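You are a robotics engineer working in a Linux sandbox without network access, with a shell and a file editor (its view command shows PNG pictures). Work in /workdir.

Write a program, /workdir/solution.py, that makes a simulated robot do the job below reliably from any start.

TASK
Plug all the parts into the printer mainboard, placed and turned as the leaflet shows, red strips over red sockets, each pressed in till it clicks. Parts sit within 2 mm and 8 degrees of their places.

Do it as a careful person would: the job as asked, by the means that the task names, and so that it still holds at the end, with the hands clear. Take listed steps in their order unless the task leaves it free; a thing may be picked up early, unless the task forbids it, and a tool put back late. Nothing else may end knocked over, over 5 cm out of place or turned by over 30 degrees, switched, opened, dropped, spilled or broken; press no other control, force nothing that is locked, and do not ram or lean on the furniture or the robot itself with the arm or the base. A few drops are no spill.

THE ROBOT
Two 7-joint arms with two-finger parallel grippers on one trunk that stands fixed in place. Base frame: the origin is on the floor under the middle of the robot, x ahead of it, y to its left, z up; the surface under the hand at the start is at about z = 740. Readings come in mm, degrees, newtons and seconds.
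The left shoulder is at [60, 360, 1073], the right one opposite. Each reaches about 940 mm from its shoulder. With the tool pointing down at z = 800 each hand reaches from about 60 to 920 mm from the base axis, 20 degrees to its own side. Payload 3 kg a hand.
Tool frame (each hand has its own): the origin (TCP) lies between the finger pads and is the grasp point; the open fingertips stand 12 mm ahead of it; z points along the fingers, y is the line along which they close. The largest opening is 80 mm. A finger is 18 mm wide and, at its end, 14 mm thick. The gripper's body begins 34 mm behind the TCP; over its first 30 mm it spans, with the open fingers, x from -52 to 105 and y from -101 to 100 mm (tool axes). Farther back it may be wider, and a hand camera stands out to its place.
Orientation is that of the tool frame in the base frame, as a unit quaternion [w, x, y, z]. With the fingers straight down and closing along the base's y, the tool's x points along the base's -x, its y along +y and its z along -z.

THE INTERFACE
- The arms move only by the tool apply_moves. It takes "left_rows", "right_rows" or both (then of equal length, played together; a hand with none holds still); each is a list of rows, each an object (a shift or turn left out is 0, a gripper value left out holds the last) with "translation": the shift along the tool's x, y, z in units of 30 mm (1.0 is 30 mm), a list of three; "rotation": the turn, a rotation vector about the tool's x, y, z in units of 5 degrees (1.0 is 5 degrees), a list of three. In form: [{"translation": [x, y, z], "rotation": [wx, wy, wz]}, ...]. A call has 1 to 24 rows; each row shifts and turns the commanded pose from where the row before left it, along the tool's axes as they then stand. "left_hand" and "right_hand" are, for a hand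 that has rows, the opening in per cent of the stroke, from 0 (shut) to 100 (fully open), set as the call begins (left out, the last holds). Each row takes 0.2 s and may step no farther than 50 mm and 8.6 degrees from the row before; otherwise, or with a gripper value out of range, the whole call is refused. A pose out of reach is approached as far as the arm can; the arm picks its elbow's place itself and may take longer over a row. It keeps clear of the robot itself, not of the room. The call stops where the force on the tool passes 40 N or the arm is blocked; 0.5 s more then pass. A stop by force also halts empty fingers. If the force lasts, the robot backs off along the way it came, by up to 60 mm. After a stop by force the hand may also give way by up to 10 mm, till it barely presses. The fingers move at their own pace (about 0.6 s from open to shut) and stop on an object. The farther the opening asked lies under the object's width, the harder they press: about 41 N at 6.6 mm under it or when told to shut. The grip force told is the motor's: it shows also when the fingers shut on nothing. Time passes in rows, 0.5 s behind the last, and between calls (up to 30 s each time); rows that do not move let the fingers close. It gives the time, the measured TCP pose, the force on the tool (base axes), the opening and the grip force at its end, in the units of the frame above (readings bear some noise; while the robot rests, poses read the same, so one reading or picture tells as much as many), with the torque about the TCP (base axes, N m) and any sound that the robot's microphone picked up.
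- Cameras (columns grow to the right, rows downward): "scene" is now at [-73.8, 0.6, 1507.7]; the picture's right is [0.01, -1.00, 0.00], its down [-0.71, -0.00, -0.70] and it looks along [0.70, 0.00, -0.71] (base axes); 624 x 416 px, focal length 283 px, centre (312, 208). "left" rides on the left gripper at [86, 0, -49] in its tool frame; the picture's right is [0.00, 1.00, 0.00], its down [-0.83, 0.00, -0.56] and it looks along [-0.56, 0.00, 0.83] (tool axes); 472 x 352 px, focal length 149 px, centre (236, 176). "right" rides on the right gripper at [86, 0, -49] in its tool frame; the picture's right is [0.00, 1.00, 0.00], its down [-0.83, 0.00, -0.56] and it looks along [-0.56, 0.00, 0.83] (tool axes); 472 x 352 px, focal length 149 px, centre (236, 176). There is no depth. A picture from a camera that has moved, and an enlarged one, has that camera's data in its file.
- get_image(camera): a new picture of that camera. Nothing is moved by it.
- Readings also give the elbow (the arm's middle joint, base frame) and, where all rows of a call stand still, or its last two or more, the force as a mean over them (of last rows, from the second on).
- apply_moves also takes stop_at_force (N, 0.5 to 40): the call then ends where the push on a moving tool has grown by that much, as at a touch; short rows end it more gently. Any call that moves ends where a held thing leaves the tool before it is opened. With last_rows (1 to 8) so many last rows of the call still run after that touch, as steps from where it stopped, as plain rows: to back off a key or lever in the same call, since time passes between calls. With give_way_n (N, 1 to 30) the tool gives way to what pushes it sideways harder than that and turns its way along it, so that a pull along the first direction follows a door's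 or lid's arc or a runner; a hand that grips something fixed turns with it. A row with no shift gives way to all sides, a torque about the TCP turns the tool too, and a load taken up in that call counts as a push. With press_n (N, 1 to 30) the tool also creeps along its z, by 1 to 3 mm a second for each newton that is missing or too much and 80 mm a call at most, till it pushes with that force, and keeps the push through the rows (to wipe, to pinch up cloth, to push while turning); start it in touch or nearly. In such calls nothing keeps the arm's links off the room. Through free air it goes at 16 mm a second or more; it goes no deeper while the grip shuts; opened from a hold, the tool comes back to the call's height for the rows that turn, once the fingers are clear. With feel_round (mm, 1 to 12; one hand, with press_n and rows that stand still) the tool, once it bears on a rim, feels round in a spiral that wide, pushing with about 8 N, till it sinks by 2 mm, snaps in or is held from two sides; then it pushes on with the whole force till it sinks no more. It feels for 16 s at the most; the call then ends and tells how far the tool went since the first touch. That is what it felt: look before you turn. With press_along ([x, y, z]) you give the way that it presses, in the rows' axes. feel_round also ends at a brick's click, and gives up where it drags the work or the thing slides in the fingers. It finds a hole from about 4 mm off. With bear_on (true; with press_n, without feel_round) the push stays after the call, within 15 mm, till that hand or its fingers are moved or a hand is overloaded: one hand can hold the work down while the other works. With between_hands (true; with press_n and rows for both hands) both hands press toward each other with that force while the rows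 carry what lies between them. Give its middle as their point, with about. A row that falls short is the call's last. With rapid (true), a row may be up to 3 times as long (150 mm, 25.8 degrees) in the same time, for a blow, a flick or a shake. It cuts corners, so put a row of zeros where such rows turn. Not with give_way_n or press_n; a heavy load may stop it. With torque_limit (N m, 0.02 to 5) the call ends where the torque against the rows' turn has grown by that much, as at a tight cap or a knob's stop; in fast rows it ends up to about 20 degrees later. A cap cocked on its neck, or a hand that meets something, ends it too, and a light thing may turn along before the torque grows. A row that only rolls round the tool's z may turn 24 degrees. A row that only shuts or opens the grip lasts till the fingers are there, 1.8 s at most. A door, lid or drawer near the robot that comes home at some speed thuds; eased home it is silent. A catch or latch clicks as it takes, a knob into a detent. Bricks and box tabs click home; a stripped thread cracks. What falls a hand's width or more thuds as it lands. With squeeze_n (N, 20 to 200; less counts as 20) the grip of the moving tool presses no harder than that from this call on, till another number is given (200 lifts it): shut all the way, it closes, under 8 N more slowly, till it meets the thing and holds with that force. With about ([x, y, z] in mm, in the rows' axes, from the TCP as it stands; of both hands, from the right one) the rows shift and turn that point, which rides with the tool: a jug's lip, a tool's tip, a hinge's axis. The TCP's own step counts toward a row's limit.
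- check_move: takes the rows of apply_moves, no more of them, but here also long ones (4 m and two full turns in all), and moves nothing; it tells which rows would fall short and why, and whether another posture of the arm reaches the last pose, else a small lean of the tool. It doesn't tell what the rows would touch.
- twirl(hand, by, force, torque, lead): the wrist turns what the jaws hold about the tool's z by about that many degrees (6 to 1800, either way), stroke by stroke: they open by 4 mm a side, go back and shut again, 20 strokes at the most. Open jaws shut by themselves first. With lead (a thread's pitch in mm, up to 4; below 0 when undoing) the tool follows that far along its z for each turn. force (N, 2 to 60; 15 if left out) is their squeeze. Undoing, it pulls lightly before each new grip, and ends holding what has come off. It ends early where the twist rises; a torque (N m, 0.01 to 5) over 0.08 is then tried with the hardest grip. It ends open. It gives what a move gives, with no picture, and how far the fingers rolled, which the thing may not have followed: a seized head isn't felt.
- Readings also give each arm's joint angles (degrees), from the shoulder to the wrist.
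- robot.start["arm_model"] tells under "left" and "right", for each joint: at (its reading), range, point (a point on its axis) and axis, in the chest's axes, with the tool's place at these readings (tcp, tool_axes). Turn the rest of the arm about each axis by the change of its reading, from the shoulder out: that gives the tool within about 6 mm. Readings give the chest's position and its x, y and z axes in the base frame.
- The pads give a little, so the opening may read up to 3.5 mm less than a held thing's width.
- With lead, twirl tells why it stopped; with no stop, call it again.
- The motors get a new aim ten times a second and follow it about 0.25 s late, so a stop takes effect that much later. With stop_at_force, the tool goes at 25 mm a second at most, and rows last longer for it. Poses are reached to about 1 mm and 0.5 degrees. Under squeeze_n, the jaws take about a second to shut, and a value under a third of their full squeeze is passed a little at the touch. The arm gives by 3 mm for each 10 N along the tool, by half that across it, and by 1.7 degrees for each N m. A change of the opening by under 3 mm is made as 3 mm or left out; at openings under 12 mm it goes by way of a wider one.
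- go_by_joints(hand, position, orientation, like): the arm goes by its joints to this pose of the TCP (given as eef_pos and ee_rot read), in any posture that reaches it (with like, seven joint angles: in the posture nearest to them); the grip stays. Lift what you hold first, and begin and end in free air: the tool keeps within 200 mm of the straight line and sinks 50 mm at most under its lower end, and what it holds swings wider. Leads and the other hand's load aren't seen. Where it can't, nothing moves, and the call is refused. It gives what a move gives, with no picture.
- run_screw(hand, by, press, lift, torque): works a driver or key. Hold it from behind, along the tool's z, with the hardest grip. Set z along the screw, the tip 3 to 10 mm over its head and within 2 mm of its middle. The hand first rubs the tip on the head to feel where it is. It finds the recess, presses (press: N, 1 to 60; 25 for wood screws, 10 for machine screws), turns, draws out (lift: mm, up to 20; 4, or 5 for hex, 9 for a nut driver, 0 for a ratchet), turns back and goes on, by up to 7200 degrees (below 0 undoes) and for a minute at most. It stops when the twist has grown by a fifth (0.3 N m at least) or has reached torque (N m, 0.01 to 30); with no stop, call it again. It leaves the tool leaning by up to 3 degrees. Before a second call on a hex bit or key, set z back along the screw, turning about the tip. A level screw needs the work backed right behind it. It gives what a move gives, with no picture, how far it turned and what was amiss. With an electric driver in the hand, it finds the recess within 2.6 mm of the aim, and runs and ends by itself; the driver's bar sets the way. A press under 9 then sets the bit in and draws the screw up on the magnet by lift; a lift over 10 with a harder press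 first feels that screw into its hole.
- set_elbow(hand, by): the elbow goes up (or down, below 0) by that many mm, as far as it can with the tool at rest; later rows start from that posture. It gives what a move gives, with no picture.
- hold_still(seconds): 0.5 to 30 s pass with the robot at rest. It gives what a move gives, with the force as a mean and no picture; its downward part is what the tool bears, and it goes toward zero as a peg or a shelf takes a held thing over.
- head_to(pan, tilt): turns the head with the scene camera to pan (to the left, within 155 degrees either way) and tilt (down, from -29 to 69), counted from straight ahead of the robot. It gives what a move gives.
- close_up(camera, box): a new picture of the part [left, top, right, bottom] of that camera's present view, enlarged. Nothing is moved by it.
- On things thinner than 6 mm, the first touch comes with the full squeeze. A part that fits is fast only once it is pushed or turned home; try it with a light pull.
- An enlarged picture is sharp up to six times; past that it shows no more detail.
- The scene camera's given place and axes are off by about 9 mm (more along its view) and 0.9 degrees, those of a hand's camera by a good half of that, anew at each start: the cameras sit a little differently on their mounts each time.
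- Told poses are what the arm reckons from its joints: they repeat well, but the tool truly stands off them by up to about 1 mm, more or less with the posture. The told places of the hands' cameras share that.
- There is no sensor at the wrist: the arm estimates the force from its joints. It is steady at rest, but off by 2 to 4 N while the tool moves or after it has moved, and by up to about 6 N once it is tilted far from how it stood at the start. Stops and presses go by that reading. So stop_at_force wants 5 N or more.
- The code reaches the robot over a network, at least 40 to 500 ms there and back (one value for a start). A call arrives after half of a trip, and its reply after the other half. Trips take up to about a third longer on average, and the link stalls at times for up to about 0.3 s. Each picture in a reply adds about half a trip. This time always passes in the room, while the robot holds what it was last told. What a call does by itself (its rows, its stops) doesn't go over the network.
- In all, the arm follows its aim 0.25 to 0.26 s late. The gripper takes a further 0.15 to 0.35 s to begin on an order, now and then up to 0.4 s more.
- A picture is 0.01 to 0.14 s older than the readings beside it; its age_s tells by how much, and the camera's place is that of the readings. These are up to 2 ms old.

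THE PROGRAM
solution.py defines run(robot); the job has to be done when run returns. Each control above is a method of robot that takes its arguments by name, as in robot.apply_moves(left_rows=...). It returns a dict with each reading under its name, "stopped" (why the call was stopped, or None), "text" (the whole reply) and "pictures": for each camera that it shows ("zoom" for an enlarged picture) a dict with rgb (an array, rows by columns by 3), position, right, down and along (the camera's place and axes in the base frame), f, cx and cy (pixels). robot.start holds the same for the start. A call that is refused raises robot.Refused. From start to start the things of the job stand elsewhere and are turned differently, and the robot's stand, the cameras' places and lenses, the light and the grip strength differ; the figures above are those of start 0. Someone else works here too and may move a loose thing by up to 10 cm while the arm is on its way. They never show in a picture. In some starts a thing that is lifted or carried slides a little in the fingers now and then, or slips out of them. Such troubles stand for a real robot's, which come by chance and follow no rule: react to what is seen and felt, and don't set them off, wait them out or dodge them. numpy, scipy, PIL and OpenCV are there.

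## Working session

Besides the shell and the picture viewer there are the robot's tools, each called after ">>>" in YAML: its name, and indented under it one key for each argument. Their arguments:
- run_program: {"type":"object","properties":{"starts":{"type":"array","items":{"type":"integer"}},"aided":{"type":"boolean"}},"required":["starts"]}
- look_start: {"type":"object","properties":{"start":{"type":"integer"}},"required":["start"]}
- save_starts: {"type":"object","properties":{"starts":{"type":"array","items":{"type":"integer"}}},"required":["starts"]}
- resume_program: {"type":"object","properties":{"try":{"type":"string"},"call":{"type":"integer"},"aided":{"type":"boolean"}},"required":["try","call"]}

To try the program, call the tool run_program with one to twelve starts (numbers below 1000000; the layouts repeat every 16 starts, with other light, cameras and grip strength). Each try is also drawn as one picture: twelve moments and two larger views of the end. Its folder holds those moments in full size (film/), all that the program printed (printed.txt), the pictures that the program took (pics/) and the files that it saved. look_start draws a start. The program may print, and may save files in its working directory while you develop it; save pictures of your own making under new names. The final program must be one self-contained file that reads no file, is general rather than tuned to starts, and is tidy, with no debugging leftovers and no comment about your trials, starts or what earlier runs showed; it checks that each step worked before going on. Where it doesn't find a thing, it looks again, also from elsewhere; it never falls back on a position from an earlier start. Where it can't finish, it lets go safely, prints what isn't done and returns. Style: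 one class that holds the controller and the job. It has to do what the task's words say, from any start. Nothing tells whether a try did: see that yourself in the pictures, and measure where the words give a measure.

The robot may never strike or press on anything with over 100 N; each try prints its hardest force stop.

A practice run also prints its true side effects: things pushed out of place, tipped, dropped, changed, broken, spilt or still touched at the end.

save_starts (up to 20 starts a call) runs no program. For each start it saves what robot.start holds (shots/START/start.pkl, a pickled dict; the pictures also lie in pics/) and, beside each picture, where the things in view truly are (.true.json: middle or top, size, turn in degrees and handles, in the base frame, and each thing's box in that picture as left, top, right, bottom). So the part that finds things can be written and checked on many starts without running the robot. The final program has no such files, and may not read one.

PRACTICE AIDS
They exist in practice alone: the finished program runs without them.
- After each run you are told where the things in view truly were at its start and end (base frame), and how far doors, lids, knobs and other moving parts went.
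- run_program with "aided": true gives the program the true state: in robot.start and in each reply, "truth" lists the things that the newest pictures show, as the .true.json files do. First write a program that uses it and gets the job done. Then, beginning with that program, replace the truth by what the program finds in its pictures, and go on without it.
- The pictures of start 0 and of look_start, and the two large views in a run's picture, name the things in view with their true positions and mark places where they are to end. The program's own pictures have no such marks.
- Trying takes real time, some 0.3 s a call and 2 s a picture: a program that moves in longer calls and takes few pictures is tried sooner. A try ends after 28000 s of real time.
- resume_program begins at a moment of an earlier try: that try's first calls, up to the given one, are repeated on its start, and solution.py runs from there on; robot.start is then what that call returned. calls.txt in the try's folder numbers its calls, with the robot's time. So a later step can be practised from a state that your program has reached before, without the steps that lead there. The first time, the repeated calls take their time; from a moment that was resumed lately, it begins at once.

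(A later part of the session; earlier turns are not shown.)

```bash
cd /workdir && cat dev/c_match.py dev/d_search.py
```

```text
from a_geom import *
# ---------------------------------------------------------------- fitting shapes to pictures

BACKGROUND, HIDDEN = -1, -2


def make_view(picture, camera):
    """A picture with its lens and its camera's pose."""
    lens = np.array([[picture["f"], 0, picture["cx"] - 0.5], [0, picture["f"], picture["cy"] - 0.5], [0, 0, 1]])
    return Record(rgb=picture["rgb"].astype(np.float32), lens=lens, camera=camera, cache={})


def told_camera(picture):
    axes = np.array([picture["right"], picture["down"], picture["along"]], float).T
    return pose(picture["position"], Rotation.from_matrix(axes).as_matrix())


def project(view, points):
    q = apply(inverse(view.camera), points) @ view.lens.T
    return q[..., :2] / np.maximum(q[..., 2:], 1e-3)


def sight(view, pixels):
    """Directions of the lines of sight through these pixels."""
    pixels = np.asarray(pixels, float)
    rays = np.concatenate([pixels, np.ones_like(pixels[..., :1])], -1) @ np.linalg.inv(view.lens).T
    return unit(rays @ view.camera[:3, :3].T)


def on_level(view, pixels, z):
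    """Where the lines of sight through these pixels reach the height z."""
    rays, eye = sight(view, pixels), view.camera[:3, 3]
    return eye + rays * ((z - eye[2]) / np.minimum(rays[..., 2:], -1e-3))


def in_picture(view, pixels, border=0.0):
    return np.all((pixels >= border) & (pixels <= np.array(view.rgb.shape[1::-1]) - 1 - border), -1)


def cast(shape, T, view, pixels):
    """For each pixel the shape's nearest face, or BACKGROUND, and its inverse depth."""
    to_camera = inverse(view.camera) @ T
    normals = shape.planes[:, :3] @ to_camera[:3, :3].T
    height = shape.planes[:, 3] - normals @ to_camera[:3, 3]
    ramps = -normals @ np.linalg.inv(view.lens) / np.where(np.abs(height) < 1e-9, 1e-9, height)[:, None]
    outline = project(view, apply(T, shape.corners))
    lows, highs = np.minimum.reduceat(outline, shape.starts), np.maximum.reduceat(outline, shape.starts)
    face, nearness = np.full(len(pixels), BACKGROUND), np.zeros(len(pixels))
    u, v = np.ascontiguousarray(pixels.T)
    if not len(pixels):
        return face, nearness
    for k in np.flatnonzero(np.all((highs > pixels.min(0)) & (lows < pixels.max(0)), 1)):
        faces = shape.ranges[k]
        front = height[faces] > 0
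        inside = np.flatnonzero((u > lows[k, 0]) & (u < highs[k, 0]) & (v > lows[k, 1]) & (v < highs[k, 1]))
        if not len(inside) or not front.any():
            continue
        w = ramps[faces, :1] * u[inside] + ramps[faces, 1:2] * v[inside] + ramps[faces, 2:]
        enter = w[front].min(0)
        hit = (enter > w[~front].max(0)) & (enter > nearness[inside])
        face[inside[hit]] = faces.start + np.flatnonzero(front)[w[front][:, hit].argmin(0)]
        nearness[inside[hit]] = enter[hit]
    return face, nearness


def seen_faces(shape, T, view, pixels, others=()):
    """The face that shows at each pixel; HIDDEN where one of the other things is in front."""
    flat = pixels.reshape(-1, 2)
    face, nearness = cast(shape, T, view, flat)
    for other, place in others:
        cover = cast(other, place, view, flat)[1]
        face[(face >= 0) & (cover > nearness)] = HIDDEN
    return face.reshape(pixels.shape[:-1])


def edge_samples(shape, T, view, spacing, others):
    """Points on the shape's visible edges, with their pixels and the edges' normals in the picture."""
    eye = apply(inverse(T), view.camera[:3, 3])
    front = shape.planes[:, :3] @ eye + shape.planes[:, 3] > 0
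    edges = shape.edges[front[shape.edges[:, 2]] | front[shape.edges[:, 3]]]
    ends = project(view, apply(T, shape.corners))[edges[:, :2]]
    length = norm(ends[:, 1] - ends[:, 0])
    counts = np.minimum(np.floor(length / spacing + 0.2), 60).astype(int)
    which = np.repeat(np.arange(len(edges)), counts)
    share = (np.arange(len(which)) - np.repeat(np.cumsum(counts) - counts, counts) + 0.5) / counts[which]
    edges, run = edges[which], unit(ends[which, 1] - ends[which, 0])
    points = shape.corners[edges[:, 0]] * (1 - share[:, None]) + shape.corners[edges[:, 1]] * share[:, None]
    pixels, normals = project(view, apply(T, points)), run[:, ::-1] * [1, -1]
    keep = np.flatnonzero(in_picture(view, pixels, 6))
    sides = seen_faces(shape, T, view, pixels[keep, None] + normals[keep, None] * [[-0.1], [0.1]], others)
    own = (sides[:, :, None] == edges[keep, None, 2:]).any((1, 2))
    shades = np.where(sides >= 0, shape.shades[sides], sides)
    keep = keep[own & (shades[:, 0] != shades[:, 1]) & (sides != HIDDEN).all(1)]
    return Record(points=points[keep], pixels=pixels[keep], normals=normals[keep], edges=edges[keep], share=share[keep])


def expected_profiles(shape, faces, profiles):
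    """Paints lines across the edges: a colour for each kind of face, and local colours for the background."""
    labels = np.where(faces >= 0, shape.shades[faces], faces)
    change = np.ones(labels.shape, bool)
    change[:, 1:] = labels[:, 1:] != labels[:, :-1]
    stretch = np.cumsum(change).reshape(labels.shape) - 1
    borders = change.astype(np.float32)
    borders[:, 0] = 0
    trust = (1e-3 + np.exp(-25 * gaussian_filter1d(borders, 3.0, axis=1, mode="constant"))).ravel()
    group = np.where(labels >= 0, labels, shape.shades.max() + 1 + stretch).ravel()
    sums = np.stack([np.bincount(group, trust * channel) for channel in profiles.reshape(-1, 3).T], 1)
    colours = sums / np.maximum(np.bincount(group, trust), 1e-9)[:, None]
    return colours[group].reshape(profiles.shape).astype(np.float32)


def match_edges(shape, T, view, scale, others=()):
    """How far each visible edge point lies from its edge in the picture, and how well the two agree."""
    found = edge_samples(shape, T, view, 3 + 2 * scale, others)
    count = len(found.points)
    found.offsets, found.quality, found.contrast = np.zeros((3, count))
    if not count:
        return found
    if scale not in view.cache:
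        view.cache[scale] = cv2.GaussianBlur(view.rgb, (0, 0), 0.7 * scale)
    half, reach, step = 9, 9, 0.5 * scale
    along = (np.arange(-half - reach, half + reach) + 0.5) * step
    lines = (found.pixels[:, None] + found.normals[:, None] * along[:, None]).astype(np.float32)
    beside = (found.normals[:, None, ::-1] * [1, -1] * 1.2 * scale).astype(np.float32)
    profiles = sum(cv2.remap(view.cache[scale], lines + k * beside, None, cv2.INTER_LINEAR,
                             borderMode=cv2.BORDER_REPLICATE) for k in (-1, 0, 1)) / 3
    faces = seen_faces(shape, T, view, lines.astype(float), others)
    painted = expected_profiles(shape, faces, profiles)
    wanted = np.diff(gaussian_filter1d(painted, np.hypot(0.7 * scale, 0.9) / step, axis=1, mode="nearest"), axis=1)
    wanted, slopes = wanted[:, reach:-reach], np.diff(profiles, axis=1)
    window = np.exp(-0.5 * (np.arange(1 - half, half) / 4.0) ** 2).astype(np.float32)
    energy = (wanted ** 2).sum(2) @ window
    shifted = np.lib.stride_tricks.sliding_window_view(slopes, 2 * half - 1, axis=1)
    product = np.einsum("ndct,ntc->nd", shifted, wanted * window[:, None], optimize=True)
    power = np.lib.stride_tricks.sliding_window_view((slopes ** 2).sum(2), 2 * half - 1, axis=1) @ window
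    agreement = 2 * product / (energy[:, None] + power + 2.0)
    best = np.argmax(agreement[:, 1:-1] * (1 - 0.3 * (np.arange(1 - reach, reach) / reach) ** 2), 1) + 1
    likeness = product / np.sqrt(power + 0.25 * energy[:, None] + 2.0)
    low, mid, high = (likeness[np.arange(count), best + k] for k in (-1, 0, 1))
    nudge = np.clip(0.5 * (high - low) / np.maximum(2 * mid - low - high, 1e-6), -1, 1)
    found.offsets = (best - reach + nudge) * step
    found.quality = np.clip(agreement[np.arange(count), best], 0, 1)
    found.contrast = energy / (energy + 25.0) * (faces[:, half + reach - 5:half + reach + 5] != HIDDEN).all(1)
    return found


def edge_jacobian(view, points, normals, centre):
    """Pixels of edge movement for each mm of shift and each degree of turn about the centre."""
    q = apply(inverse(view.camera), points)
    pull = np.c_[normals, -(normals * q[:, :2]).sum(1) / q[:, 2]] * view.lens[0, 0] / q[:, 2:]
    pull = pull @ view.camera[:3, :3].T
    return np.c_[pull, np.radians(np.cross(points - centre, pull))]


def fit(shape, T, views, scales=(4, 4, 2, 2, 1, 1, 1), others=(), prior=None):
    """Moves the shape till its edges lie on those in the views.

    prior is (pose, spread): six spreads, for the shift along and the turn about that pose's axes.
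    Gives the pose and the share of the edges that are found in place.
    """
    score = 0.0
    for scale in scales:
        matches = [(view, match_edges(shape, T, view, scale, others)) for view in views]
        weights = np.concatenate([m.contrast * m.quality ** 2 for _, m in matches])
        if weights.sum() < 4:
            return T, 0.0
        centre = T[:3, 3]
        J = np.vstack([edge_jacobian(view, apply(T, m.points), m.normals, centre) for view, m in matches]) / scale
        offsets = np.concatenate([m.offsets for _, m in matches]) / scale
        stiffness, pull = np.diag([0.5] * 3 + [0.05] * 3), np.zeros(6)
        if prior is not None:
            frame = np.kron(np.eye(2), prior[0][:3, :3])
            belief = frame @ np.diag(4.0 / np.square(prior[1])) @ frame.T
            stiffness = stiffness + belief
            pull = belief @ np.r_[prior[0][:3, 3] - centre, rotvec(prior[0] @ inverse(T))]
        step = np.zeros(6)
        for width in (4.0, 2.5, 1.5, 1.0, 0.7, 0.7):
            robust = weights / (1 + ((offsets - J @ step) / width) ** 2) ** 2
            step = np.linalg.solve(J.T @ (J * robust[:, None]) + stiffness, J.T @ (robust * offsets) + pull)
        T = pose(centre + step[:3], turn(*step[3:])[:3, :3] @ T[:3, :3])
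        contrast = np.concatenate([m.contrast for _, m in matches])
        quality = np.concatenate([m.quality for _, m in matches])
        score = (contrast * quality * np.exp(-0.5 * (offsets - J @ step) ** 2)).sum() / contrast.sum()
    return T, score
from b_models import *
from c_match import *
# ---------------------------------------------------------------- finding shapes by their colours

# Ranges of hue, saturation and value, and how much a match counts.
COLOURS = {
    "red": ((345, 372), (0.55, 2), (0.15, 2), 1.0),
    "orange": ((14, 37), (0.80, 2), (0.25, 2), 1.0),
    "yellow": ((41, 66), (0.70, 2), (0.25, 2), 1.0),
    "gold": ((28, 62), (0.60, 2), (0.15, 2), 0.3),
    "green": ((100, 144), (0.38, 2), (0.15, 2), 1.0),
    "board": ((132, 170), (0.50, 2), (0.10, 2), 1.0),
    "dark": ((110, 175), (0.35, 2), (0.05, 0.55), 1.0),
    "pale": ((85, 165), (0.15, 0.55), (0.30, 2), 1.0),
    "blue": ((192, 245), (0.42, 2), (0.08, 2), 1.0),
    "black": (None, (-1, 0.55), (-1, 0.30), 1.0),
    "grey": (None, (-1, 0.24), (0.25, 2), 0.7),
}
COLOUR_NAMES = list(COLOURS)


def sphere_points(count):
    z = 1 - (2 * np.arange(count) + 1) / count
    angle = np.arange(count) * np.pi * (3 - np.sqrt(5))
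    return np.c_[np.sqrt(1 - z ** 2) * np.cos(angle), np.sqrt(1 - z ** 2) * np.sin(angle), z]


DIRECTIONS = sphere_points(200)


def colour_maps(view):
    """For each colour, how surely each pixel has it."""
    if "colours" not in view.cache:
        smooth = cv2.GaussianBlur(view.rgb, (0, 0), 0.7) / 255
        hue, saturation, value = cv2.split(cv2.cvtColor(np.clip(smooth, 0, 1), cv2.COLOR_RGB2HSV))

        def within(x, span, soft):
            return np.clip(0.5 + np.minimum(x - span[0], span[1] - x) / soft, 0, 1)

        maps = []
        for hues, saturations, values, _ in COLOURS.values():
            sure = within(saturation, saturations, 0.12) * within(value, values, 0.1)
            if hues:
                sure *= within(wrap(hue - np.mean(hues)) + np.mean(hues), hues, 6)
            maps.append(sure)
        view.cache["colours"] = np.array(maps, np.float32)
    return view.cache["colours"]


def colour_map(view, colour):
    return colour_maps(view)[COLOUR_NAMES.index(colour)]


def evidence(view, blur):
    """For each colour, what it says for a pose that a pixel should have it; a common colour says little."""
    key = ("evidence", round(blur, 1))
    if key not in view.cache:
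        layers = []
        for sure, (*_, weight) in zip(colour_maps(view), COLOURS.values()):
            layer = weight * (sure * (1 - sure.mean()) - 0.6 * (1 - sure))
            layers.append(cv2.copyMakeBorder(cv2.GaussianBlur(layer, (0, 0), blur), 1, 1, 1, 1, cv2.BORDER_CONSTANT))
        view.cache[key] = np.array(layers)
    return view.cache[key]


def surface(shape, count=700):
    """Points on the shape's skin with their colours, and the area each shows toward each direction."""
    if not hasattr(shape, "skin"):
        random = np.random.default_rng(0)
        triangles, faces = [], []
        for cloud, own in zip(shape.clouds, shape.ranges):
            hull = ConvexHull(cloud)
            triangles.append(cloud[hull.simplices])
            faces.append(own.start + np.argmax(hull.equations[:, :3] @ shape.planes[own, :3].T, 1))
        triangles, faces = np.vstack(triangles), np.concatenate(faces)
        areas = norm(np.cross(triangles[:, 1] - triangles[:, 0], triangles[:, 2] - triangles[:, 0])) / 2
        chosen = np.searchsorted(np.cumsum(areas), (np.arange(2 * count) + 0.5) / (2 * count) * areas.sum())
        points = np.einsum("nk,nkc->nc", random.dirichlet([1, 1, 1], len(chosen)), triangles[chosen])
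        normals = shape.planes[faces[chosen], :3]
        shown = np.maximum(DIRECTIONS @ normals.T, 0) * areas.sum() / len(chosen)
        for own in shape.ranges:
            height = (points + 0.003 * normals) @ shape.planes[own, :3].T + shape.planes[own, 3]
            rate = (DIRECTIONS @ shape.planes[own, :3].T)[:, None] + 1e-9
            reach = -height / rate
            shown *= np.where(rate < 0, reach, 0).max(2) >= np.where(rate > 0, reach, np.inf).min(2)
        keep = shown.mean(0) > 0.15 * shown.mean()
        colours = np.array([COLOUR_NAMES.index(name.split()[0]) for name in shape.colours[faces[chosen]]])
        shape.skin = Record(points=points[keep].astype(np.float32), colours=colours[keep],
                            shown=shown[:, keep].astype(np.float32), middle=points.mean(0))
    return shape.skin


def shown_areas(skin, poses, view):
    toward = view.camera[:3, 3] - poses[:, :3, :3] @ skin.middle - poses[:, :3, 3]
    return skin.shown[np.argmax(np.einsum("kij,ki->kj", poses[:, :3, :3], toward) @ DIRECTIONS.T, 1)]


def colour_scores(shape, poses, views, blur):
    """For each pose, the area in mm2 that has the expected colours less the area that has not."""
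    skin = surface(shape)
    total = np.zeros(len(poses))
    for view in views:
        to_pixels = (view.lens @ (inverse(view.camera) @ poses)[:, :3]).astype(np.float32)
        distance = norm(apply(poses[0], skin.middle) - view.camera[:3, 3])
        layers = evidence(view, max(0.5 * round(2 * blur * view.lens[0, 0] / distance), 0.5))
        for chunk in np.array_split(np.arange(len(poses)), 1 + len(poses) // 400):
            q = to_pixels[chunk, :, :3] @ skin.points.T + to_pixels[chunk, :, 3:]
            depth = np.maximum(q[:, 2], 1)
            u = np.clip(q[:, 0] / depth + 1.5, 0, layers.shape[2] - 1).astype(int)
            v = np.clip(q[:, 1] / depth + 1.5, 0, layers.shape[1] - 1).astype(int)
            total[chunk] += (layers[skin.colours, v, u] * shown_areas(skin, poses[chunk], view)).sum(1)
    return total / len(views)


def climb(shape, T, views, spread, blur, rounds=8, tries=80):
    """A random search round the pose for the best colour score; spread is in base axes."""
    random = np.random.default_rng(0)
    middle, spread = surface(shape).middle, np.array(spread, float)
    for k in range(rounds):
        steps = random.normal(size=(tries, 6)) * spread * 0.78 ** k
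        steps[0] = 0
        poses = np.tile(np.eye(4), (tries, 1, 1))
        poses[:, :3, :3] = Rotation.from_rotvec(steps[:, 3:], degrees=True).as_matrix() @ T[:3, :3]
        poses[:, :3, 3] = apply(T, middle) + steps[:, :3] - poses[:, :3, :3] @ middle
        step = steps[np.argsort(-colour_scores(shape, poses, views, blur))[:tries // 12]].mean(0)
        axes = turn(*step[3:])[:3, :3] @ T[:3, :3]
        T = pose(apply(T, middle) + step[:3] - axes @ middle, axes)
    return T, colour_scores(shape, T[None], views, blur)[0]


def patches(mask, least):
    """The pixels of each connected patch, the largest first."""
    count, labels, stats, _ = cv2.connectedComponentsWithStats(mask.astype(np.uint8))
    found = []
    for k in np.argsort(-stats[1:, 4]) + 1:
        left, top, width, height, area = stats[k]
        if area >= least:
            found.append(np.argwhere(labels[top:top + height, left:left + width] == k)[:, ::-1] + [left, top])
    return found


def all_turns():
    turns = [Rotation.align_vectors([[0, 0, 1]], [up])[0] for up in sphere_points(130)]
    yaws = Rotation.from_euler("z", np.arange(0, 360, 18)[:, None], degrees=True)
    return np.vstack([(yaws * tilt).as_matrix() for tilt in turns])


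TURNS = all_turns()


def search(shape, colour, centre, views, keep=8):
    """The likeliest poses of a shape whose main colour is seen round the centre, the best first."""
    skin = surface(shape)
    poses = np.tile(np.eye(4), (len(TURNS), 1, 1))
    poses[:, :3, :3], poses[:, :3, 3] = TURNS, centre
    main = skin.colours == COLOUR_NAMES.index(colour)
    areas = sum(shown_areas(skin, poses, view)[:, main] for view in views) + 1e-6
    poses[:, :3, 3] -= np.einsum("kij,kj->ki", TURNS, areas @ skin.points[main] / areas.sum(1, keepdims=True))
    scores = colour_scores(shape, poses, views, 1.0)
    found = []
    for _ in range(2 * keep):
        best = np.argmax(scores)
        scores[np.einsum("kij,ij->k", TURNS, TURNS[best]) > 1 + 2 * np.cos(np.radians(35))] = -np.inf
        found.append(climb(shape, poses[best], views, [1.2] * 3 + [9] * 3, 0.6, rounds=7, tries=60))
    return [T for T, _ in sorted(found, key=lambda entry: -entry[1])[:keep]]


def search_standing(fixture, views, middle, reach, yaws):
    """The poses on the table, within reach of the middle, where a fixture's colours agree best."""
    steps = np.arange(-reach, reach + 1, 20.0)
    spots = np.array([(middle[0] + x, middle[1] + y, TABLE) for x in steps[np.abs(steps) < 330] for y in steps])
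    poses = np.array([turn(z=yaw) for yaw in yaws]).repeat(len(spots), 0)
    poses[:, :3, 3] = np.tile(spots, (len(yaws), 1))
    scores = colour_scores(fixture.whole, poses, views, 8.0)
    found = []
    for _ in range(3):
        best = poses[np.argmax(scores)]
        scores[norm(poses[:, :3, 3] - best[:3, 3]) < 70] = -np.inf
        found.append(climb(fixture.whole, best, views, [8, 8, 0, 0, 0, 4], 2.0))
    return [T for T, _ in sorted(found, key=lambda entry: -entry[1])]


def fit_standing(fixture, T, views, scales, others=(), play=0.5):
    """Fits a fixture that stands level on the table, give or take the play in mm and degrees."""
    level = pose([*T[:2, 3], TABLE], turn(z=heading(T[:, 0]))[:3, :3])
    return fit(fixture.shape, T, views, scales, others, (level, [20, 20, 2 * play, play / 3, play / 3, 10]))


def rate(kind, T, views, scales, others, prior=None):
    """Fits a part, and rates the result by its edges and by its colours."""
    T, edges = fit(kind.shape, T, views, scales, others, prior)
    colours = colour_scores(kind.shape, T[None], views, 0.3)[0]
    return Record(kind=kind, pose=T, edges=edges, colours=colours, merit=edges * (max(colours, 0) + 100))


def recognise(kind, guesses, views, others):
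    """The best fit of a kind of part from these guesses, and from that fit turned round."""
    best = max((rate(kind, T, views, (4, 3, 2), others) for T in guesses), key=lambda found: found.merit)
    ways = [best.pose] if kind.two_way else [best.pose, best.pose @ turn(z=180)]
    return max((rate(kind, T, views, (2, 2, 1, 1), others) for T in ways), key=lambda found: found.merit)


def colour_spots(view, colour, things):
    """Patches of a colour that none of the known things accounts for: their middles and sizes in mm2."""
    mask = cv2.morphologyEx((colour_map(view, colour) > 0.5).astype(np.uint8), cv2.MORPH_CLOSE, np.ones((3, 3)))
    pixels = np.argwhere(mask)[:, ::-1].astype(float)
    covered = np.zeros_like(mask)
    for thing in things:
        face = cast(thing.kind.whole, thing.pose, view, pixels)[0]
        names = np.array([name.split()[0].replace("board", "green") for name in thing.kind.whole.colours])
        own = (face >= 0) & ((names[face] == colour) | (thing.kind is LEAFLET))
        covered[tuple(pixels[own, ::-1].astype(int).T)] = 1
    per_mm = view.lens[0, 0] / norm(on_level(view, np.array(mask.shape[::-1]) / 2, TABLE) - view.camera[:3, 3])
    covered = cv2.dilate(covered, np.ones((2 * int(2.5 * per_mm) + 1,) * 2, np.uint8))
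    spots = []
    for patch in patches(mask > covered, 8):
        point = on_level(view, patch.mean(0), TABLE + 10)
        area = len(patch) * (apply(inverse(view.camera), point)[2] / view.lens[0, 0]) ** 2
        if 20 < area < 1500:
            spots.append(Record(colour=colour, point=point, area=area, ray=sight(view, patch.mean(0)), view=view))
    return spots


def crossing(spots):
    """The point nearest to the lines of sight to these spots, drawn lightly to the height of a lying part."""
    across = [np.eye(3) - np.outer(spot.ray, spot.ray) for spot in spots] + [np.diag([0, 0, 0.01])]
    through = [spot.view.camera[:3, 3] for spot in spots] + [spots[0].point]
    return np.linalg.solve(sum(across), sum(A @ point for A, point in zip(across, through)))
```

```bash
cd /workdir && cat dev/e_plan.py; cat /tmp/exp.py; cat dev/z_debug.py dev/build.py dev/mkexp.py dev/replay.py
```

```text
from d_search import *
# ---------------------------------------------------------------- the arms, and ways to take hold

HANDS = ("left", "right")
OTHER = {"left": "right", "right": "left"}
SIDE = {"left": 1, "right": -1}
DOWN = turn(y=180)
MOUNT = pose((86, 0, -49), np.array([[0, 1, 0], [-0.82708, 0, -0.56209], [-0.56209, 0, 0.82708]]).T)
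TIP, PAD_BACK, PAD_SIDE = 12.0, -5.6, 8.9


def shoulder(hand):
    return np.array([60.0, 360.0 * SIDE[hand], 1073.0])


def posture(hand, T):
    """For the arm with its elbow up: the last joint's roll from mid-range, and the slack to the nearest limit."""
    along, flange = T[:3, 2], T[:3, 3] - 207 * T[:3, 2] - shoulder(hand)
    forearm = unit(flange * [1, 1, 0])
    for _ in range(5):
        out = unit(forearm - (forearm @ along) * along + 1e-9)
        wrist = flange - 88 * out
        span = norm(wrist)
        fold = np.arccos(min((span ** 2 + 392.8 ** 2 - 326.6 ** 2) / (2 * 392.8 * span), 1))
        pitch = np.arcsin(wrist[2] / span) - fold - np.radians(12.1)
        forearm = unit(wrist * [1, 1, 0]) * np.cos(pitch) + [0, 0, np.sin(pitch)]
    bend = np.degrees(np.arccos(np.clip(forearm @ along, -1, 1)))
    roll = wrap(np.degrees(np.arctan2(out @ T[:3, 1], -out @ T[:3, 0])) - 45 * SIDE[hand])
    return roll, min(712 - span, span - 240, bend - 14, 163 - abs(roll))


def slack(hand, T):
    return posture(hand, T)[1]


def line(A, B, step=45.0, roll=0.0):
    """Poses a row apart from A to B, eased at both ends, that on the way roll the last joint by this much."""
    unrolled = B @ turn(z=-roll)

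    def at(share):
        return between(A, unrolled, share) @ turn(z=roll * share)

    angle = 4 * max(apart(at(share), at(share + 0.25))[1] for share in (0, 0.375, 0.75))
    count = int(np.ceil(max(apart(A, B)[0] / step, angle / min(8.0, step), 1e-6)))
    strides = np.array([0.5] + [1.0] * (count - 1) + [0.5]) if count > 1 else np.ones(1)
    return [at(share) for share in np.cumsum(strides) / strides.sum()]


def gripper_boxes(width, opening, load=0.0):
    """The room that the gripper takes while it shuts from the opening to the width, and on its way in.

    Each box is (low x, high x, low y, high y, front z) in the tool's frame; it is mirrored in y and endless backward.
    """
    inner, outer = width / 2, opening / 2
    boxes = [(-9, 9, inner, outer + 14.4, TIP), (-9, 9, inner, outer + 19, PAD_BACK), (-9, 9, inner, outer + 24, -11),
             (-11, 11, inner, outer + 28, -17), (-31, 31, 0, 101, -34), (-52, 105, 0, 20, -34), (-52, 52, 0, 52, -70)]
    return boxes + ([(-20, 20, 0, 20, TIP + load)] if load else [])


def headroom(T, boxes, points, margin):
    """How far the tool can go on along its z till it meets the table or one of the points."""
    x, y, z = apply(inverse(T), points).T
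    y = np.abs(y)
    lowest = min(T[2, 3] + min(T[2, 0] * x0, T[2, 0] * x1) - abs(T[2, 1]) * y1 + T[2, 2] * front
                 for x0, x1, _, y1, front in boxes)
    room = (lowest - TABLE) / max(-T[2, 2], 0.2)
    for x0, x1, y0, y1, front in boxes:
        under = (x > x0 - margin) & (x < x1 + margin) & (y > y0 - margin) & (y < y1 + margin)
        room = min(room, z[under].min(initial=np.inf) - front)
    return room


def pinch(local):
    """Of points in the tool's frame: the middle and width of what the pads meet, and the patch that both share."""
    within = local[(np.abs(local[:, 0]) < PAD_SIDE) & (local[:, 2] > PAD_BACK) & (local[:, 2] < TIP - 0.5)]
    if len(within) < 10:
        return 0.0, 0.0, np.zeros(2)
    low, high = within[:, 1].min(), within[:, 1].max()
    one, two = within[within[:, 1] < low + 0.9][:, ::2], within[within[:, 1] > high - 0.9][:, ::2]
    return (low + high) / 2, high - low, np.minimum(one.max(0), two.max(0)) - np.maximum(one.min(0), two.min(0))


def make_grasp(part, deepest, points):
    """The grasp that comes as near to the deepest one (in the part's frame) as the surroundings let it, if any."""
    local = apply(inverse(deepest), part.kind.cloud)
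    passed = local[(np.abs(local[:, 0]) < PAD_SIDE + 1) & (local[:, 2] < TIP + 0.3), 1]
    if not len(passed):
        return None
    deepest, width, best = deepest @ shift(y=(passed.min() + passed.max()) / 2), np.ptp(passed), None
    for gap, margin in ((4.0, 3.0), (2.5, 1.5), (1.6, 0.7)):
        opening = max(width + 2 * gap, 12.0)
        short = max(0.5 - headroom(part.pose @ deepest, gripper_boxes(width, opening), points, margin), 0)
        if short > 25:
            continue
        T = deepest @ shift(z=-short)
        middle, held, patch = pinch(apply(inverse(T), part.kind.cloud))
        merit = np.sqrt(np.prod(np.clip(patch, 0, 7))) + margin
        if patch.min() > 1.2 and patch.max() > 2.5 and abs(middle) < gap - 1 and (best is None or merit > best.merit):
            best = Record(tool=T, opening=opening, width=held, merit=merit, short=short)
        if short == 0:
            break
    return best


def top_grips(kind, tips):
    """Tool poses, in the part's frame, that can plug the part in: from its top, shutting along its y."""
    return [shift(z=tips + TIP) @ turn(z=yaw) @ DOWN for yaw in (0, 180)]


def side_grips(kind):
    """Tool poses that hold the part's lower end, with the camera on the pins' side, and leave its top free."""
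    corners = [(x, 0, z) for x in (-PAD_SIDE, PAD_SIDE) for z in (PAD_BACK, TIP)]
    for yaw, lean in itertools.product((0, 90, 180, 270), (-8, 0, 8, 16, 24, 35, 50, 70, 90)):
        T = turn(z=yaw) @ turn(y=90 - lean) @ shift(z=-4)
        yield shift(z=kind.split - apply(T, corners)[:, 2].max()) @ T


def any_grips(part):
    """Tool poses that shut along one of the part's axes, from above."""
    down = -part.pose[2, :3]
    for jaws in np.vstack([np.eye(3), -np.eye(3)]):
        if abs(jaws @ down) < 0.6:
            along = unit(down - (down @ jaws) * jaws)
            T = pose(part.kind.middle, np.c_[np.cross(jaws, along), jaws, along])
            for lean, offset in itertools.product((0, -12, 12, -24, 24, -36, 36), (0, -4, 4, -8, 8, -12, 12)):
                yield T @ turn(y=lean) @ shift(offset, 0, -4)


def handover_pose(giver, held, grip):
    """The best pose for a hand that holds a part so, for the other to take it with this grip; and its slack."""
    taker = held @ grip
    across = unit([0, 0, 1] - taker[:3, 2])
    down = [0, 0, 1] + taker[:3, 2] + 0.02 * np.array([1, 0, 0])
    down = unit(down - (down @ across) * across)
    wanted = np.array([[0, -SIDE[giver], 0], [0, 0, -1], [SIDE[giver], 0, 0]]).T
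    level = pose(axes=wanted @ np.array([across, down, np.cross(across, down)]))
    boxes, options = gripper_boxes(20, 30), []
    for yaw, roll in itertools.product((0, -15, 15, -30, 30), (0, -20, 20, -40, 40)):
        T = turn(z=yaw) @ turn(y=roll) @ level
        T[:3, 3] = np.array([470, 0, TABLE + 105]) - T[:3, :3] @ held[:3, 3]
        lowest = min(apply(tool, [(x, side * y, z) for x0, x1, _, y, z in boxes for x in (x0, x1) for side in (-1, 1)])[:, 2].min()
                     for tool in (T, T @ taker))
        T[2, 3] += max(TABLE + 60 - lowest, 0)
        spare = min(slack(giver, T), slack(OTHER[giver], T @ taker), slack(OTHER[giver], T @ taker @ shift(z=-40)))
        options.append((min(spare, 15) - 0.1 * np.hypot(yaw, roll), spare, T))
        if spare > 15:
            break
    return max(options, key=lambda option: option[0])[:0:-1]
SAVED={644: {'mount': {'left': [[0.00142, -0.82833, -0.56026, 95.34912], [0.99999, -0.00104, 0.00407, -6.89904], [-0.00396, -0.56026, 0.82832, -56.13114], [0.0, 0.0, 0.0, 1.0]], 'right': [[7e-05, -0.82549, -0.56443, 86.9674], [1.0, 0.00102, -0.00137, 3.43598], [0.00171, -0.56443, 0.82549, -38.28746], [0.0, 0.0, 0.0, 1.0]]}, 'fixtures': [('mainboard', [[0.00784, 0.99997, 0.0, 599.3429], [-0.99997, 0.00784, -0.0, 50.47246], [0.0, 0.0, 1.00001, 739.99626], [0.0, 0.0, 0.0, 1.0]]), ('leaflet', [[0.10701, 0.99426, 0.00011, 788.54332], [-0.99426, 0.10701, -0.00088, 63.92927], [-0.00088, -2e-05, 1.0, 740.29271], [0.0, 0.0, 0.0, 1.0]]), ('driver tray', [[-0.00153, 1.0, 0.00012, 624.51992], [-1.0, -0.00153, 0.00014, -188.92687], [0.00014, -0.00012, 1.0, 739.5582], [0.0, 0.0, 0.0, 1.0]]), ('fuse tray', [[0.0032, 0.99999, -0.00054, 622.96127], [-0.99999, 0.0032, 0.00059, 290.24079], [0.00059, 0.00054, 1.0, 739.96618], [0.0, 0.0, 0.0, 1.0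]])], 'loose': [('heater relay', [[0.91833, -0.3946, -0.03117, 761.83949], [0.39459, 0.91883, -0.00672, 358.80172], [0.03129, -0.00613, 0.99949, 739.43323], [0.0, 0.0, 0.0, 1.0]]), ('terminal block', [[0.0341, -0.00835, -0.99938, 724.61907], [-0.99941, -0.00377, -0.03407, 439.75465], [-0.00348, 0.99996, -0.00848, 745.87153], [0.0, 0.0, 0.0, 1.0]]), ('blue fuse', [[-0.00877, 0.99856, -0.05301, 627.25082], [-0.99986, -0.0095, -0.01355, 321.96317], [-0.01403, 0.05288, 0.9985, 752.5], [0.0, 0.0, 0.0, 1.0]]), ('memory card', [[-0.014, 0.9999, 0.00239, 585.07389], [-0.9999, -0.01399, -0.00336, 228.93536], [-0.00332, -0.00244, 0.99999, 755.43992], [0.0, 0.0, 0.0, 1.0]]), ('stepper driver', [[0.00582, 0.99983, 0.01723, 721.9895], [0.24883, -0.01814, 0.96838, 98.26452], [0.96853, -0.00135, -0.24889, 746.97009], [0.0, 0.0, 0.0, 1.0]]), ('yellow fuse', [[0.99259, -0.00121, 0.12153, 485.91417], [-0.12136, 0.04405, 0.99163, 155.83856], [-0.00656, -0.99903, 0.04358, 742.23513], [0.0, 0.0, 0.0, 1.0]]), ('red fuse', [[-0.99932, 0.00618, 0.03641, 465.65359], [-0.03665, -0.04456, -0.99833, 480.3699], [-0.00454, -0.99899, 0.04476, 741.49845], [0.0, 0.0, 0.0, 1.0]]), ('wireless module', [[0.76035, -0.6495, 0.00421, 652.12432], [0.64951, 0.76033, -0.00576, -364.84047], [0.00054, 0.00712, 0.99997, 745.43339], [0.0, 0.0, 0.0, 1.0]]), ('stepper driver', [[0.00353, 0.99999, -0.00334, 586.76108], [-0.99999, 0.00352, -0.00127, -189.69015], [-0.00126, 0.00334, 0.99999, 751.86638], [0.0, 0.0, 0.0, 1.0]]), ('stepper driver', [[-0.00366, -0.99998, -0.00516, 663.03471], [0.99998, -0.00364, -0.00439, -189.66471], [0.00437, -0.00518, 0.99998, 751.06635], [0.0, 0.0, 0.0, 1.0]]), ('stepper driver', [[-0.1495, 0.81775, -0.55582, 714.94763], [0.20525, 0.57556, 0.79158, -41.35212], [0.96722, 0.00426, -0.25389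, 747.95471], [0.0, 0.0, 0.0, 1.0]]), ('stepper driver', [[-0.16128, 0.77216, -0.61462, 488.86274], [0.18849, 0.63541, 0.74882, -61.48879], [0.96874, 0.00492, -0.24802, 747.72252], [0.0, 0.0, 0.0, 1.0]])]}, 497: {'mount': {'left': [[-1e-05, -0.82318, -0.5678, 86.16589], [0.99999, 0.00307, -0.00447, 6.49035], [0.00543, -0.56779, 0.82317, -51.22751], [0.0, 0.0, 0.0, 1.0]], 'right': [[0.00045, -0.82631, -0.56323, 90.64532], [0.99998, -0.003, 0.00519, 3.44128], [-0.00598, -0.56322, 0.8263, -48.41046], [0.0, 0.0, 0.0, 1.0]]}, 'fixtures': [('mainboard', [[-0.02145, 0.99978, 0.0, 618.58474], [-0.99977, -0.02145, -0.0, 163.85547], [0.0, 0.0, 1.00001, 740.55343], [0.0, 0.0, 0.0, 1.0]]), ('leaflet', [[-0.16048, 0.98704, 1e-05, 815.4943], [-0.98704, -0.16048, 0.00066, 183.79244], [0.00066, 0.0001, 1.0, 739.24454], [0.0, 0.0, 0.0, 1.0]]), ('driver tray', [[-0.00234, 1.0, 0.00086, 674.6611], [-1.0, -0.00234, 0.00032, -89.71454], [0.00032, -0.00086, 1.0, 739.68064], [0.0, 0.0, 0.0, 1.0]]), ('fuse tray', [[0.0033, 0.99999, 0.00027, 674.46961], [-0.99999, 0.0033, 0.00089, 389.94379], [0.00089, -0.00027, 1.0, 740.38308], [0.0, 0.0, 0.0, 1.0]])], 'loose': [('blue fuse', [[0.00145, 0.99997, 0.00708, 676.8748], [-0.99994, 0.00137, 0.01116, 420.54834], [0.01115, -0.00709, 0.99991, 752.27765], [0.0, 0.0, 0.0, 1.0]]), ('memory card', [[0.0035, 0.99997, -0.00633, 635.40934], [-0.99998, 0.00354, 0.00544, 327.32375], [0.00547, 0.00631, 0.99997, 755.41524], [0.0, 0.0, 0.0, 1.0]]), ('terminal block', [[0.4211, -0.0091, 0.90697, 534.44839], [0.9069, -0.01211, -0.42118, 377.01544], [0.01482, 0.99989, 0.00315, 745.8405], [0.0, 0.0, 0.0, 1.0]]), ('heater relay', [[0.77351, 0.13612, -0.61899, 532.05635], [0.60711, 0.1212, 0.78532, 480.3735], [0.18192, -0.98325, 0.01111, 743.54635], [0.0, 0.0, 0.0, 1.0]]),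 ('wireless module', [[-0.8449, 0.53491, 0.00339, 559.64279], [-0.53492, -0.8449, -0.00285, -64.28491], [0.00134, -0.00422, 0.99999, 745.86931], [0.0, 0.0, 0.0, 1.0]]), ('stepper driver', [[-0.00336, 0.99999, 0.00087, 637.18812], [-0.99999, -0.00336, -0.0026, -89.88852], [-0.0026, -0.00088, 1.0, 751.23641], [0.0, 0.0, 0.0, 1.0]]), ('stepper driver', [[0.00398, -0.99999, -0.00076, 712.87023], [0.99998, 0.00398, -0.00511, -89.86572], [0.00511, -0.00074, 0.99999, 751.23909], [0.0, 0.0, 0.0, 1.0]]), ('stepper driver', [[0.07774, 0.95627, 0.28195, 820.88448], [0.2424, -0.29245, 0.92505, -156.47339], [0.96706, -0.00357, -0.25454, 748.4073], [0.0, 0.0, 0.0, 1.0]]), ('stepper driver', [[-0.23884, 0.29513, -0.92513, 876.99056], [0.07845, 0.95545, 0.28455, -83.54998], [0.96789, -0.00462, -0.25135, 748.25879], [0.0, 0.0, 0.0, 1.0]]), ('stepper driver', [[-0.25824, -0.48739, -0.83412, 495.05646], [-0.14413, 0.87318, -0.46559, 12.68048], [0.95527, -1e-05, -0.29574, 747.91452], [0.0, 0.0, 0.0, 1.0]])]}}
def experiment(self):
    d=SAVED[min(SAVED,key=lambda k:abs(k-self.now['left_eef_pos'][0]))]; K={k.name:k for k in KINDS+[BOARD,LEAFLET,DRIVER_TRAY,FUSE_TRAY]}
    A=lambda T:pose(np.array(T)[:3,3],Rotation.from_matrix(np.array(T)[:3,:3]).as_matrix())
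    self.mount={h:A(T) for h,T in d['mount'].items()}
    self.fixtures={n:Record(kind=K[n],pose=A(T)) for n,T in d['fixtures']}; self.loose=[Record(kind=K[n],pose=A(T)) for n,T in d['loose']]
    for k in (DRIVER,DRIVER,DRIVER,WIRELESS,TERMINAL,FUSES[0],FUSES[1],CARD): self.do_step(k)
import pickle, time, traceback, os
np.set_printoptions(precision=2, suppress=True, linewidth=220)
class Log:
    def __init__(s, robot):
        s._r = robot; s.start = robot.start; s.Refused = robot.Refused; s.log = [('start', {}, robot.start)]; s.t = robot.start.get('time', 0)
    def __getattr__(s, n):
        def f(**k):
            o = getattr(s._r, n)(**k); s.log.append((n, k, o)); s.t = o.get('time', s.t); return o
        return f
STATE = Record(log=None, lines=[], shots=[], job=None)
def debug(*a):
    def f(x):
        if isinstance(x, (float, np.floating)): return '%.2f' % x
        return str(x).replace('np.float64', '').replace('np.float32', '')
    line = '[%d %.0f] ' % (len(STATE.log.log), STATE.log.t) + ' '.join(map(f, a))
    STATE.lines.append(line)
    if os.environ.get('VERBOSE'): print(line)
def shot(name, shape, T, views, others=()):
    STATE.shots.append((name, len(STATE.log.log), shape, T, [Record(rgb=v.rgb.astype('u1'), lens=v.lens, camera=v.camera) for v in views], others))
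def save_all():
    open('debug.txt', 'w').write('\n'.join(STATE.lines) + '\n')
    pickle.dump(STATE.log.log, open('log.pkl', 'wb'))
    j = STATE.job
    dump = lambda t: (t.kind.name, t.pose)
    pickle.dump(dict(mount=j.mount, fixtures=[dump(t) for t in j.fixtures.values()], loose=[dump(t) for t in j.loose],
                     seated={k: dump(t) for k, t in j.seated.items()}), open('state.pkl', 'wb'))
    tiles = []
    for name, n, shape, T, views, others in STATE.shots:
        for v in views:
            P = edge_samples(shape, T, v, 2.5, others).pixels
            im = v.rgb[:, :, ::-1].copy()
            for u, w in P.round().astype(int): im[w, u] = (255, 0, 255)
            c = np.clip(((P.min(0) + P.max(0)) / 2 if len(P) else np.array([236, 176])).astype(int), 130, [342, 222])
            im = np.ascontiguousarray(im[c[1] - 130:c[1] + 130, c[0] - 130:c[0] + 130][::-1, ::-1])
            cv2.putText(im, '%d %s' % (n, name), (2, 12), 0, .45, (0, 0, 0), 3); cv2.putText(im, '%d %s' % (n, name), (2, 12), 0, .45, (255, 255, 255), 1)
            tiles.append(im)
    for k in range(0, len(tiles), 28):
        t = tiles[k:k + 28]; t += [np.zeros_like(t[0])] * (-len(t) % 7)
        cv2.imwrite('shots%d.png' % (k // 28), np.vstack([np.hstack(t[i:i + 7]) for i in range(0, len(t), 7)]))
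def run(robot):
    STATE.log = Log(robot); STATE.job = Assembly(STATE.log)
    try:
        (experiment if 'experiment' in globals() else Assembly.run)(STATE.job)
    except BaseException:
        print(traceback.format_exc()[-700:]); STATE.lines.append(traceback.format_exc())
    finally:
        save_all()
"""build.py [final | experiment.py]: concatenates the modules into solution.py (dev: with the logging wrapper)."""
import sys,re,ast
D='/workdir/dev/'; arg=sys.argv[1] if len(sys.argv)>1 else ''
parts=[re.sub(r'^from [a-f]_\w+ import \*\n','',open(D+n+'.py').read(),flags=re.M).strip('\n') for n in('a_geom','b_models','c_match','d_search','e_plan','f_job')]
src='\n\n\n'.join(parts)+'\n'
if arg=='final':
    lines=src.split('\n')
    for node in ast.walk(ast.parse(src)):
        if isinstance(node,ast.Expr) and isinstance(node.value,ast.Call) and getattr(node.value.func,'id','') in('debug','shot'):
            for k in range(node.lineno-1,node.end_lineno): lines[k]=None
    src='\n'.join(l for l in lines if l is not None)
else:
    src+='\n\n'+open(D+'z_debug.py').read()+('\n'+open(arg).read() if arg else '')
compile(src,'solution.py','exec'); open('/workdir/solution.py','w').write(src); print(len(src.split('\n')),'lines')
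"""mkexp.py OUT 'body' RUN...: an experiment that starts from the saved state of a run with the same start."""
import sys,pickle,numpy as np
D={}
for r in sys.argv[3:]:
    st=pickle.load(open(r+'/state.pkl','rb')); s=pickle.load(open(r+'/log.pkl','rb'))[0][2]
    l=lambda T:np.round(T,5).tolist()
    D[round(s['left_eef_pos'][0])]=dict(mount={h:l(T) for h,T in st['mount'].items()},fixtures=[(n,l(T)) for n,T in st['fixtures']],loose=[(n,l(T)) for n,T in st['loose']])
open(sys.argv[1],'w').write('''SAVED=%r
def experiment(self):
    d=SAVED[min(SAVED,key=lambda k:abs(k-self.now['left_eef_pos'][0]))]; K={k.name:k for k in KINDS+[BOARD,LEAFLET,DRIVER_TRAY,FUSE_TRAY]}
    A=lambda T:pose(np.array(T)[:3,3],Rotation.from_matrix(np.array(T)[:3,:3]).as_matrix())
    self.mount={h:A(T) for h,T in d['mount'].items()}
    self.fixtures={n:Record(kind=K[n],pose=A(T)) for n,T in d['fixtures']}; self.loose=[Record(kind=K[n],pose=A(T)) for n,T in d['loose']]
%s
'''%(D,sys.argv[2]))
"""replay.py RUN_DIR: runs solution.py (dev build) on the recorded replies; output goes to /tmp/replay."""
import sys,os,pickle,importlib.util
import numpy as np
class End(BaseException): pass
class Replay:
    class Refused(Exception): pass
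    def __init__(s,log): s.log=log; s.start=log[0][2]; s.k=0
    def __getattr__(s,n):
        def f(**k):
            s.k+=1
            if s.k>=len(s.log) or s.log[s.k][0]!=n: raise End('diverged at %d: %s'%(s.k,n))
            return s.log[s.k][2]
        return f
def load():
    spec=importlib.util.spec_from_file_location('solution','/workdir/solution.py'); m=importlib.util.module_from_spec(spec); spec.loader.exec_module(m); return m
if __name__=='__main__':
    log=pickle.load(open(sys.argv[1]+'/log.pkl','rb')); os.makedirs('/tmp/replay',exist_ok=True); os.chdir('/tmp/replay'); os.environ['VERBOSE']='1'
    load().run(Replay(log))
```

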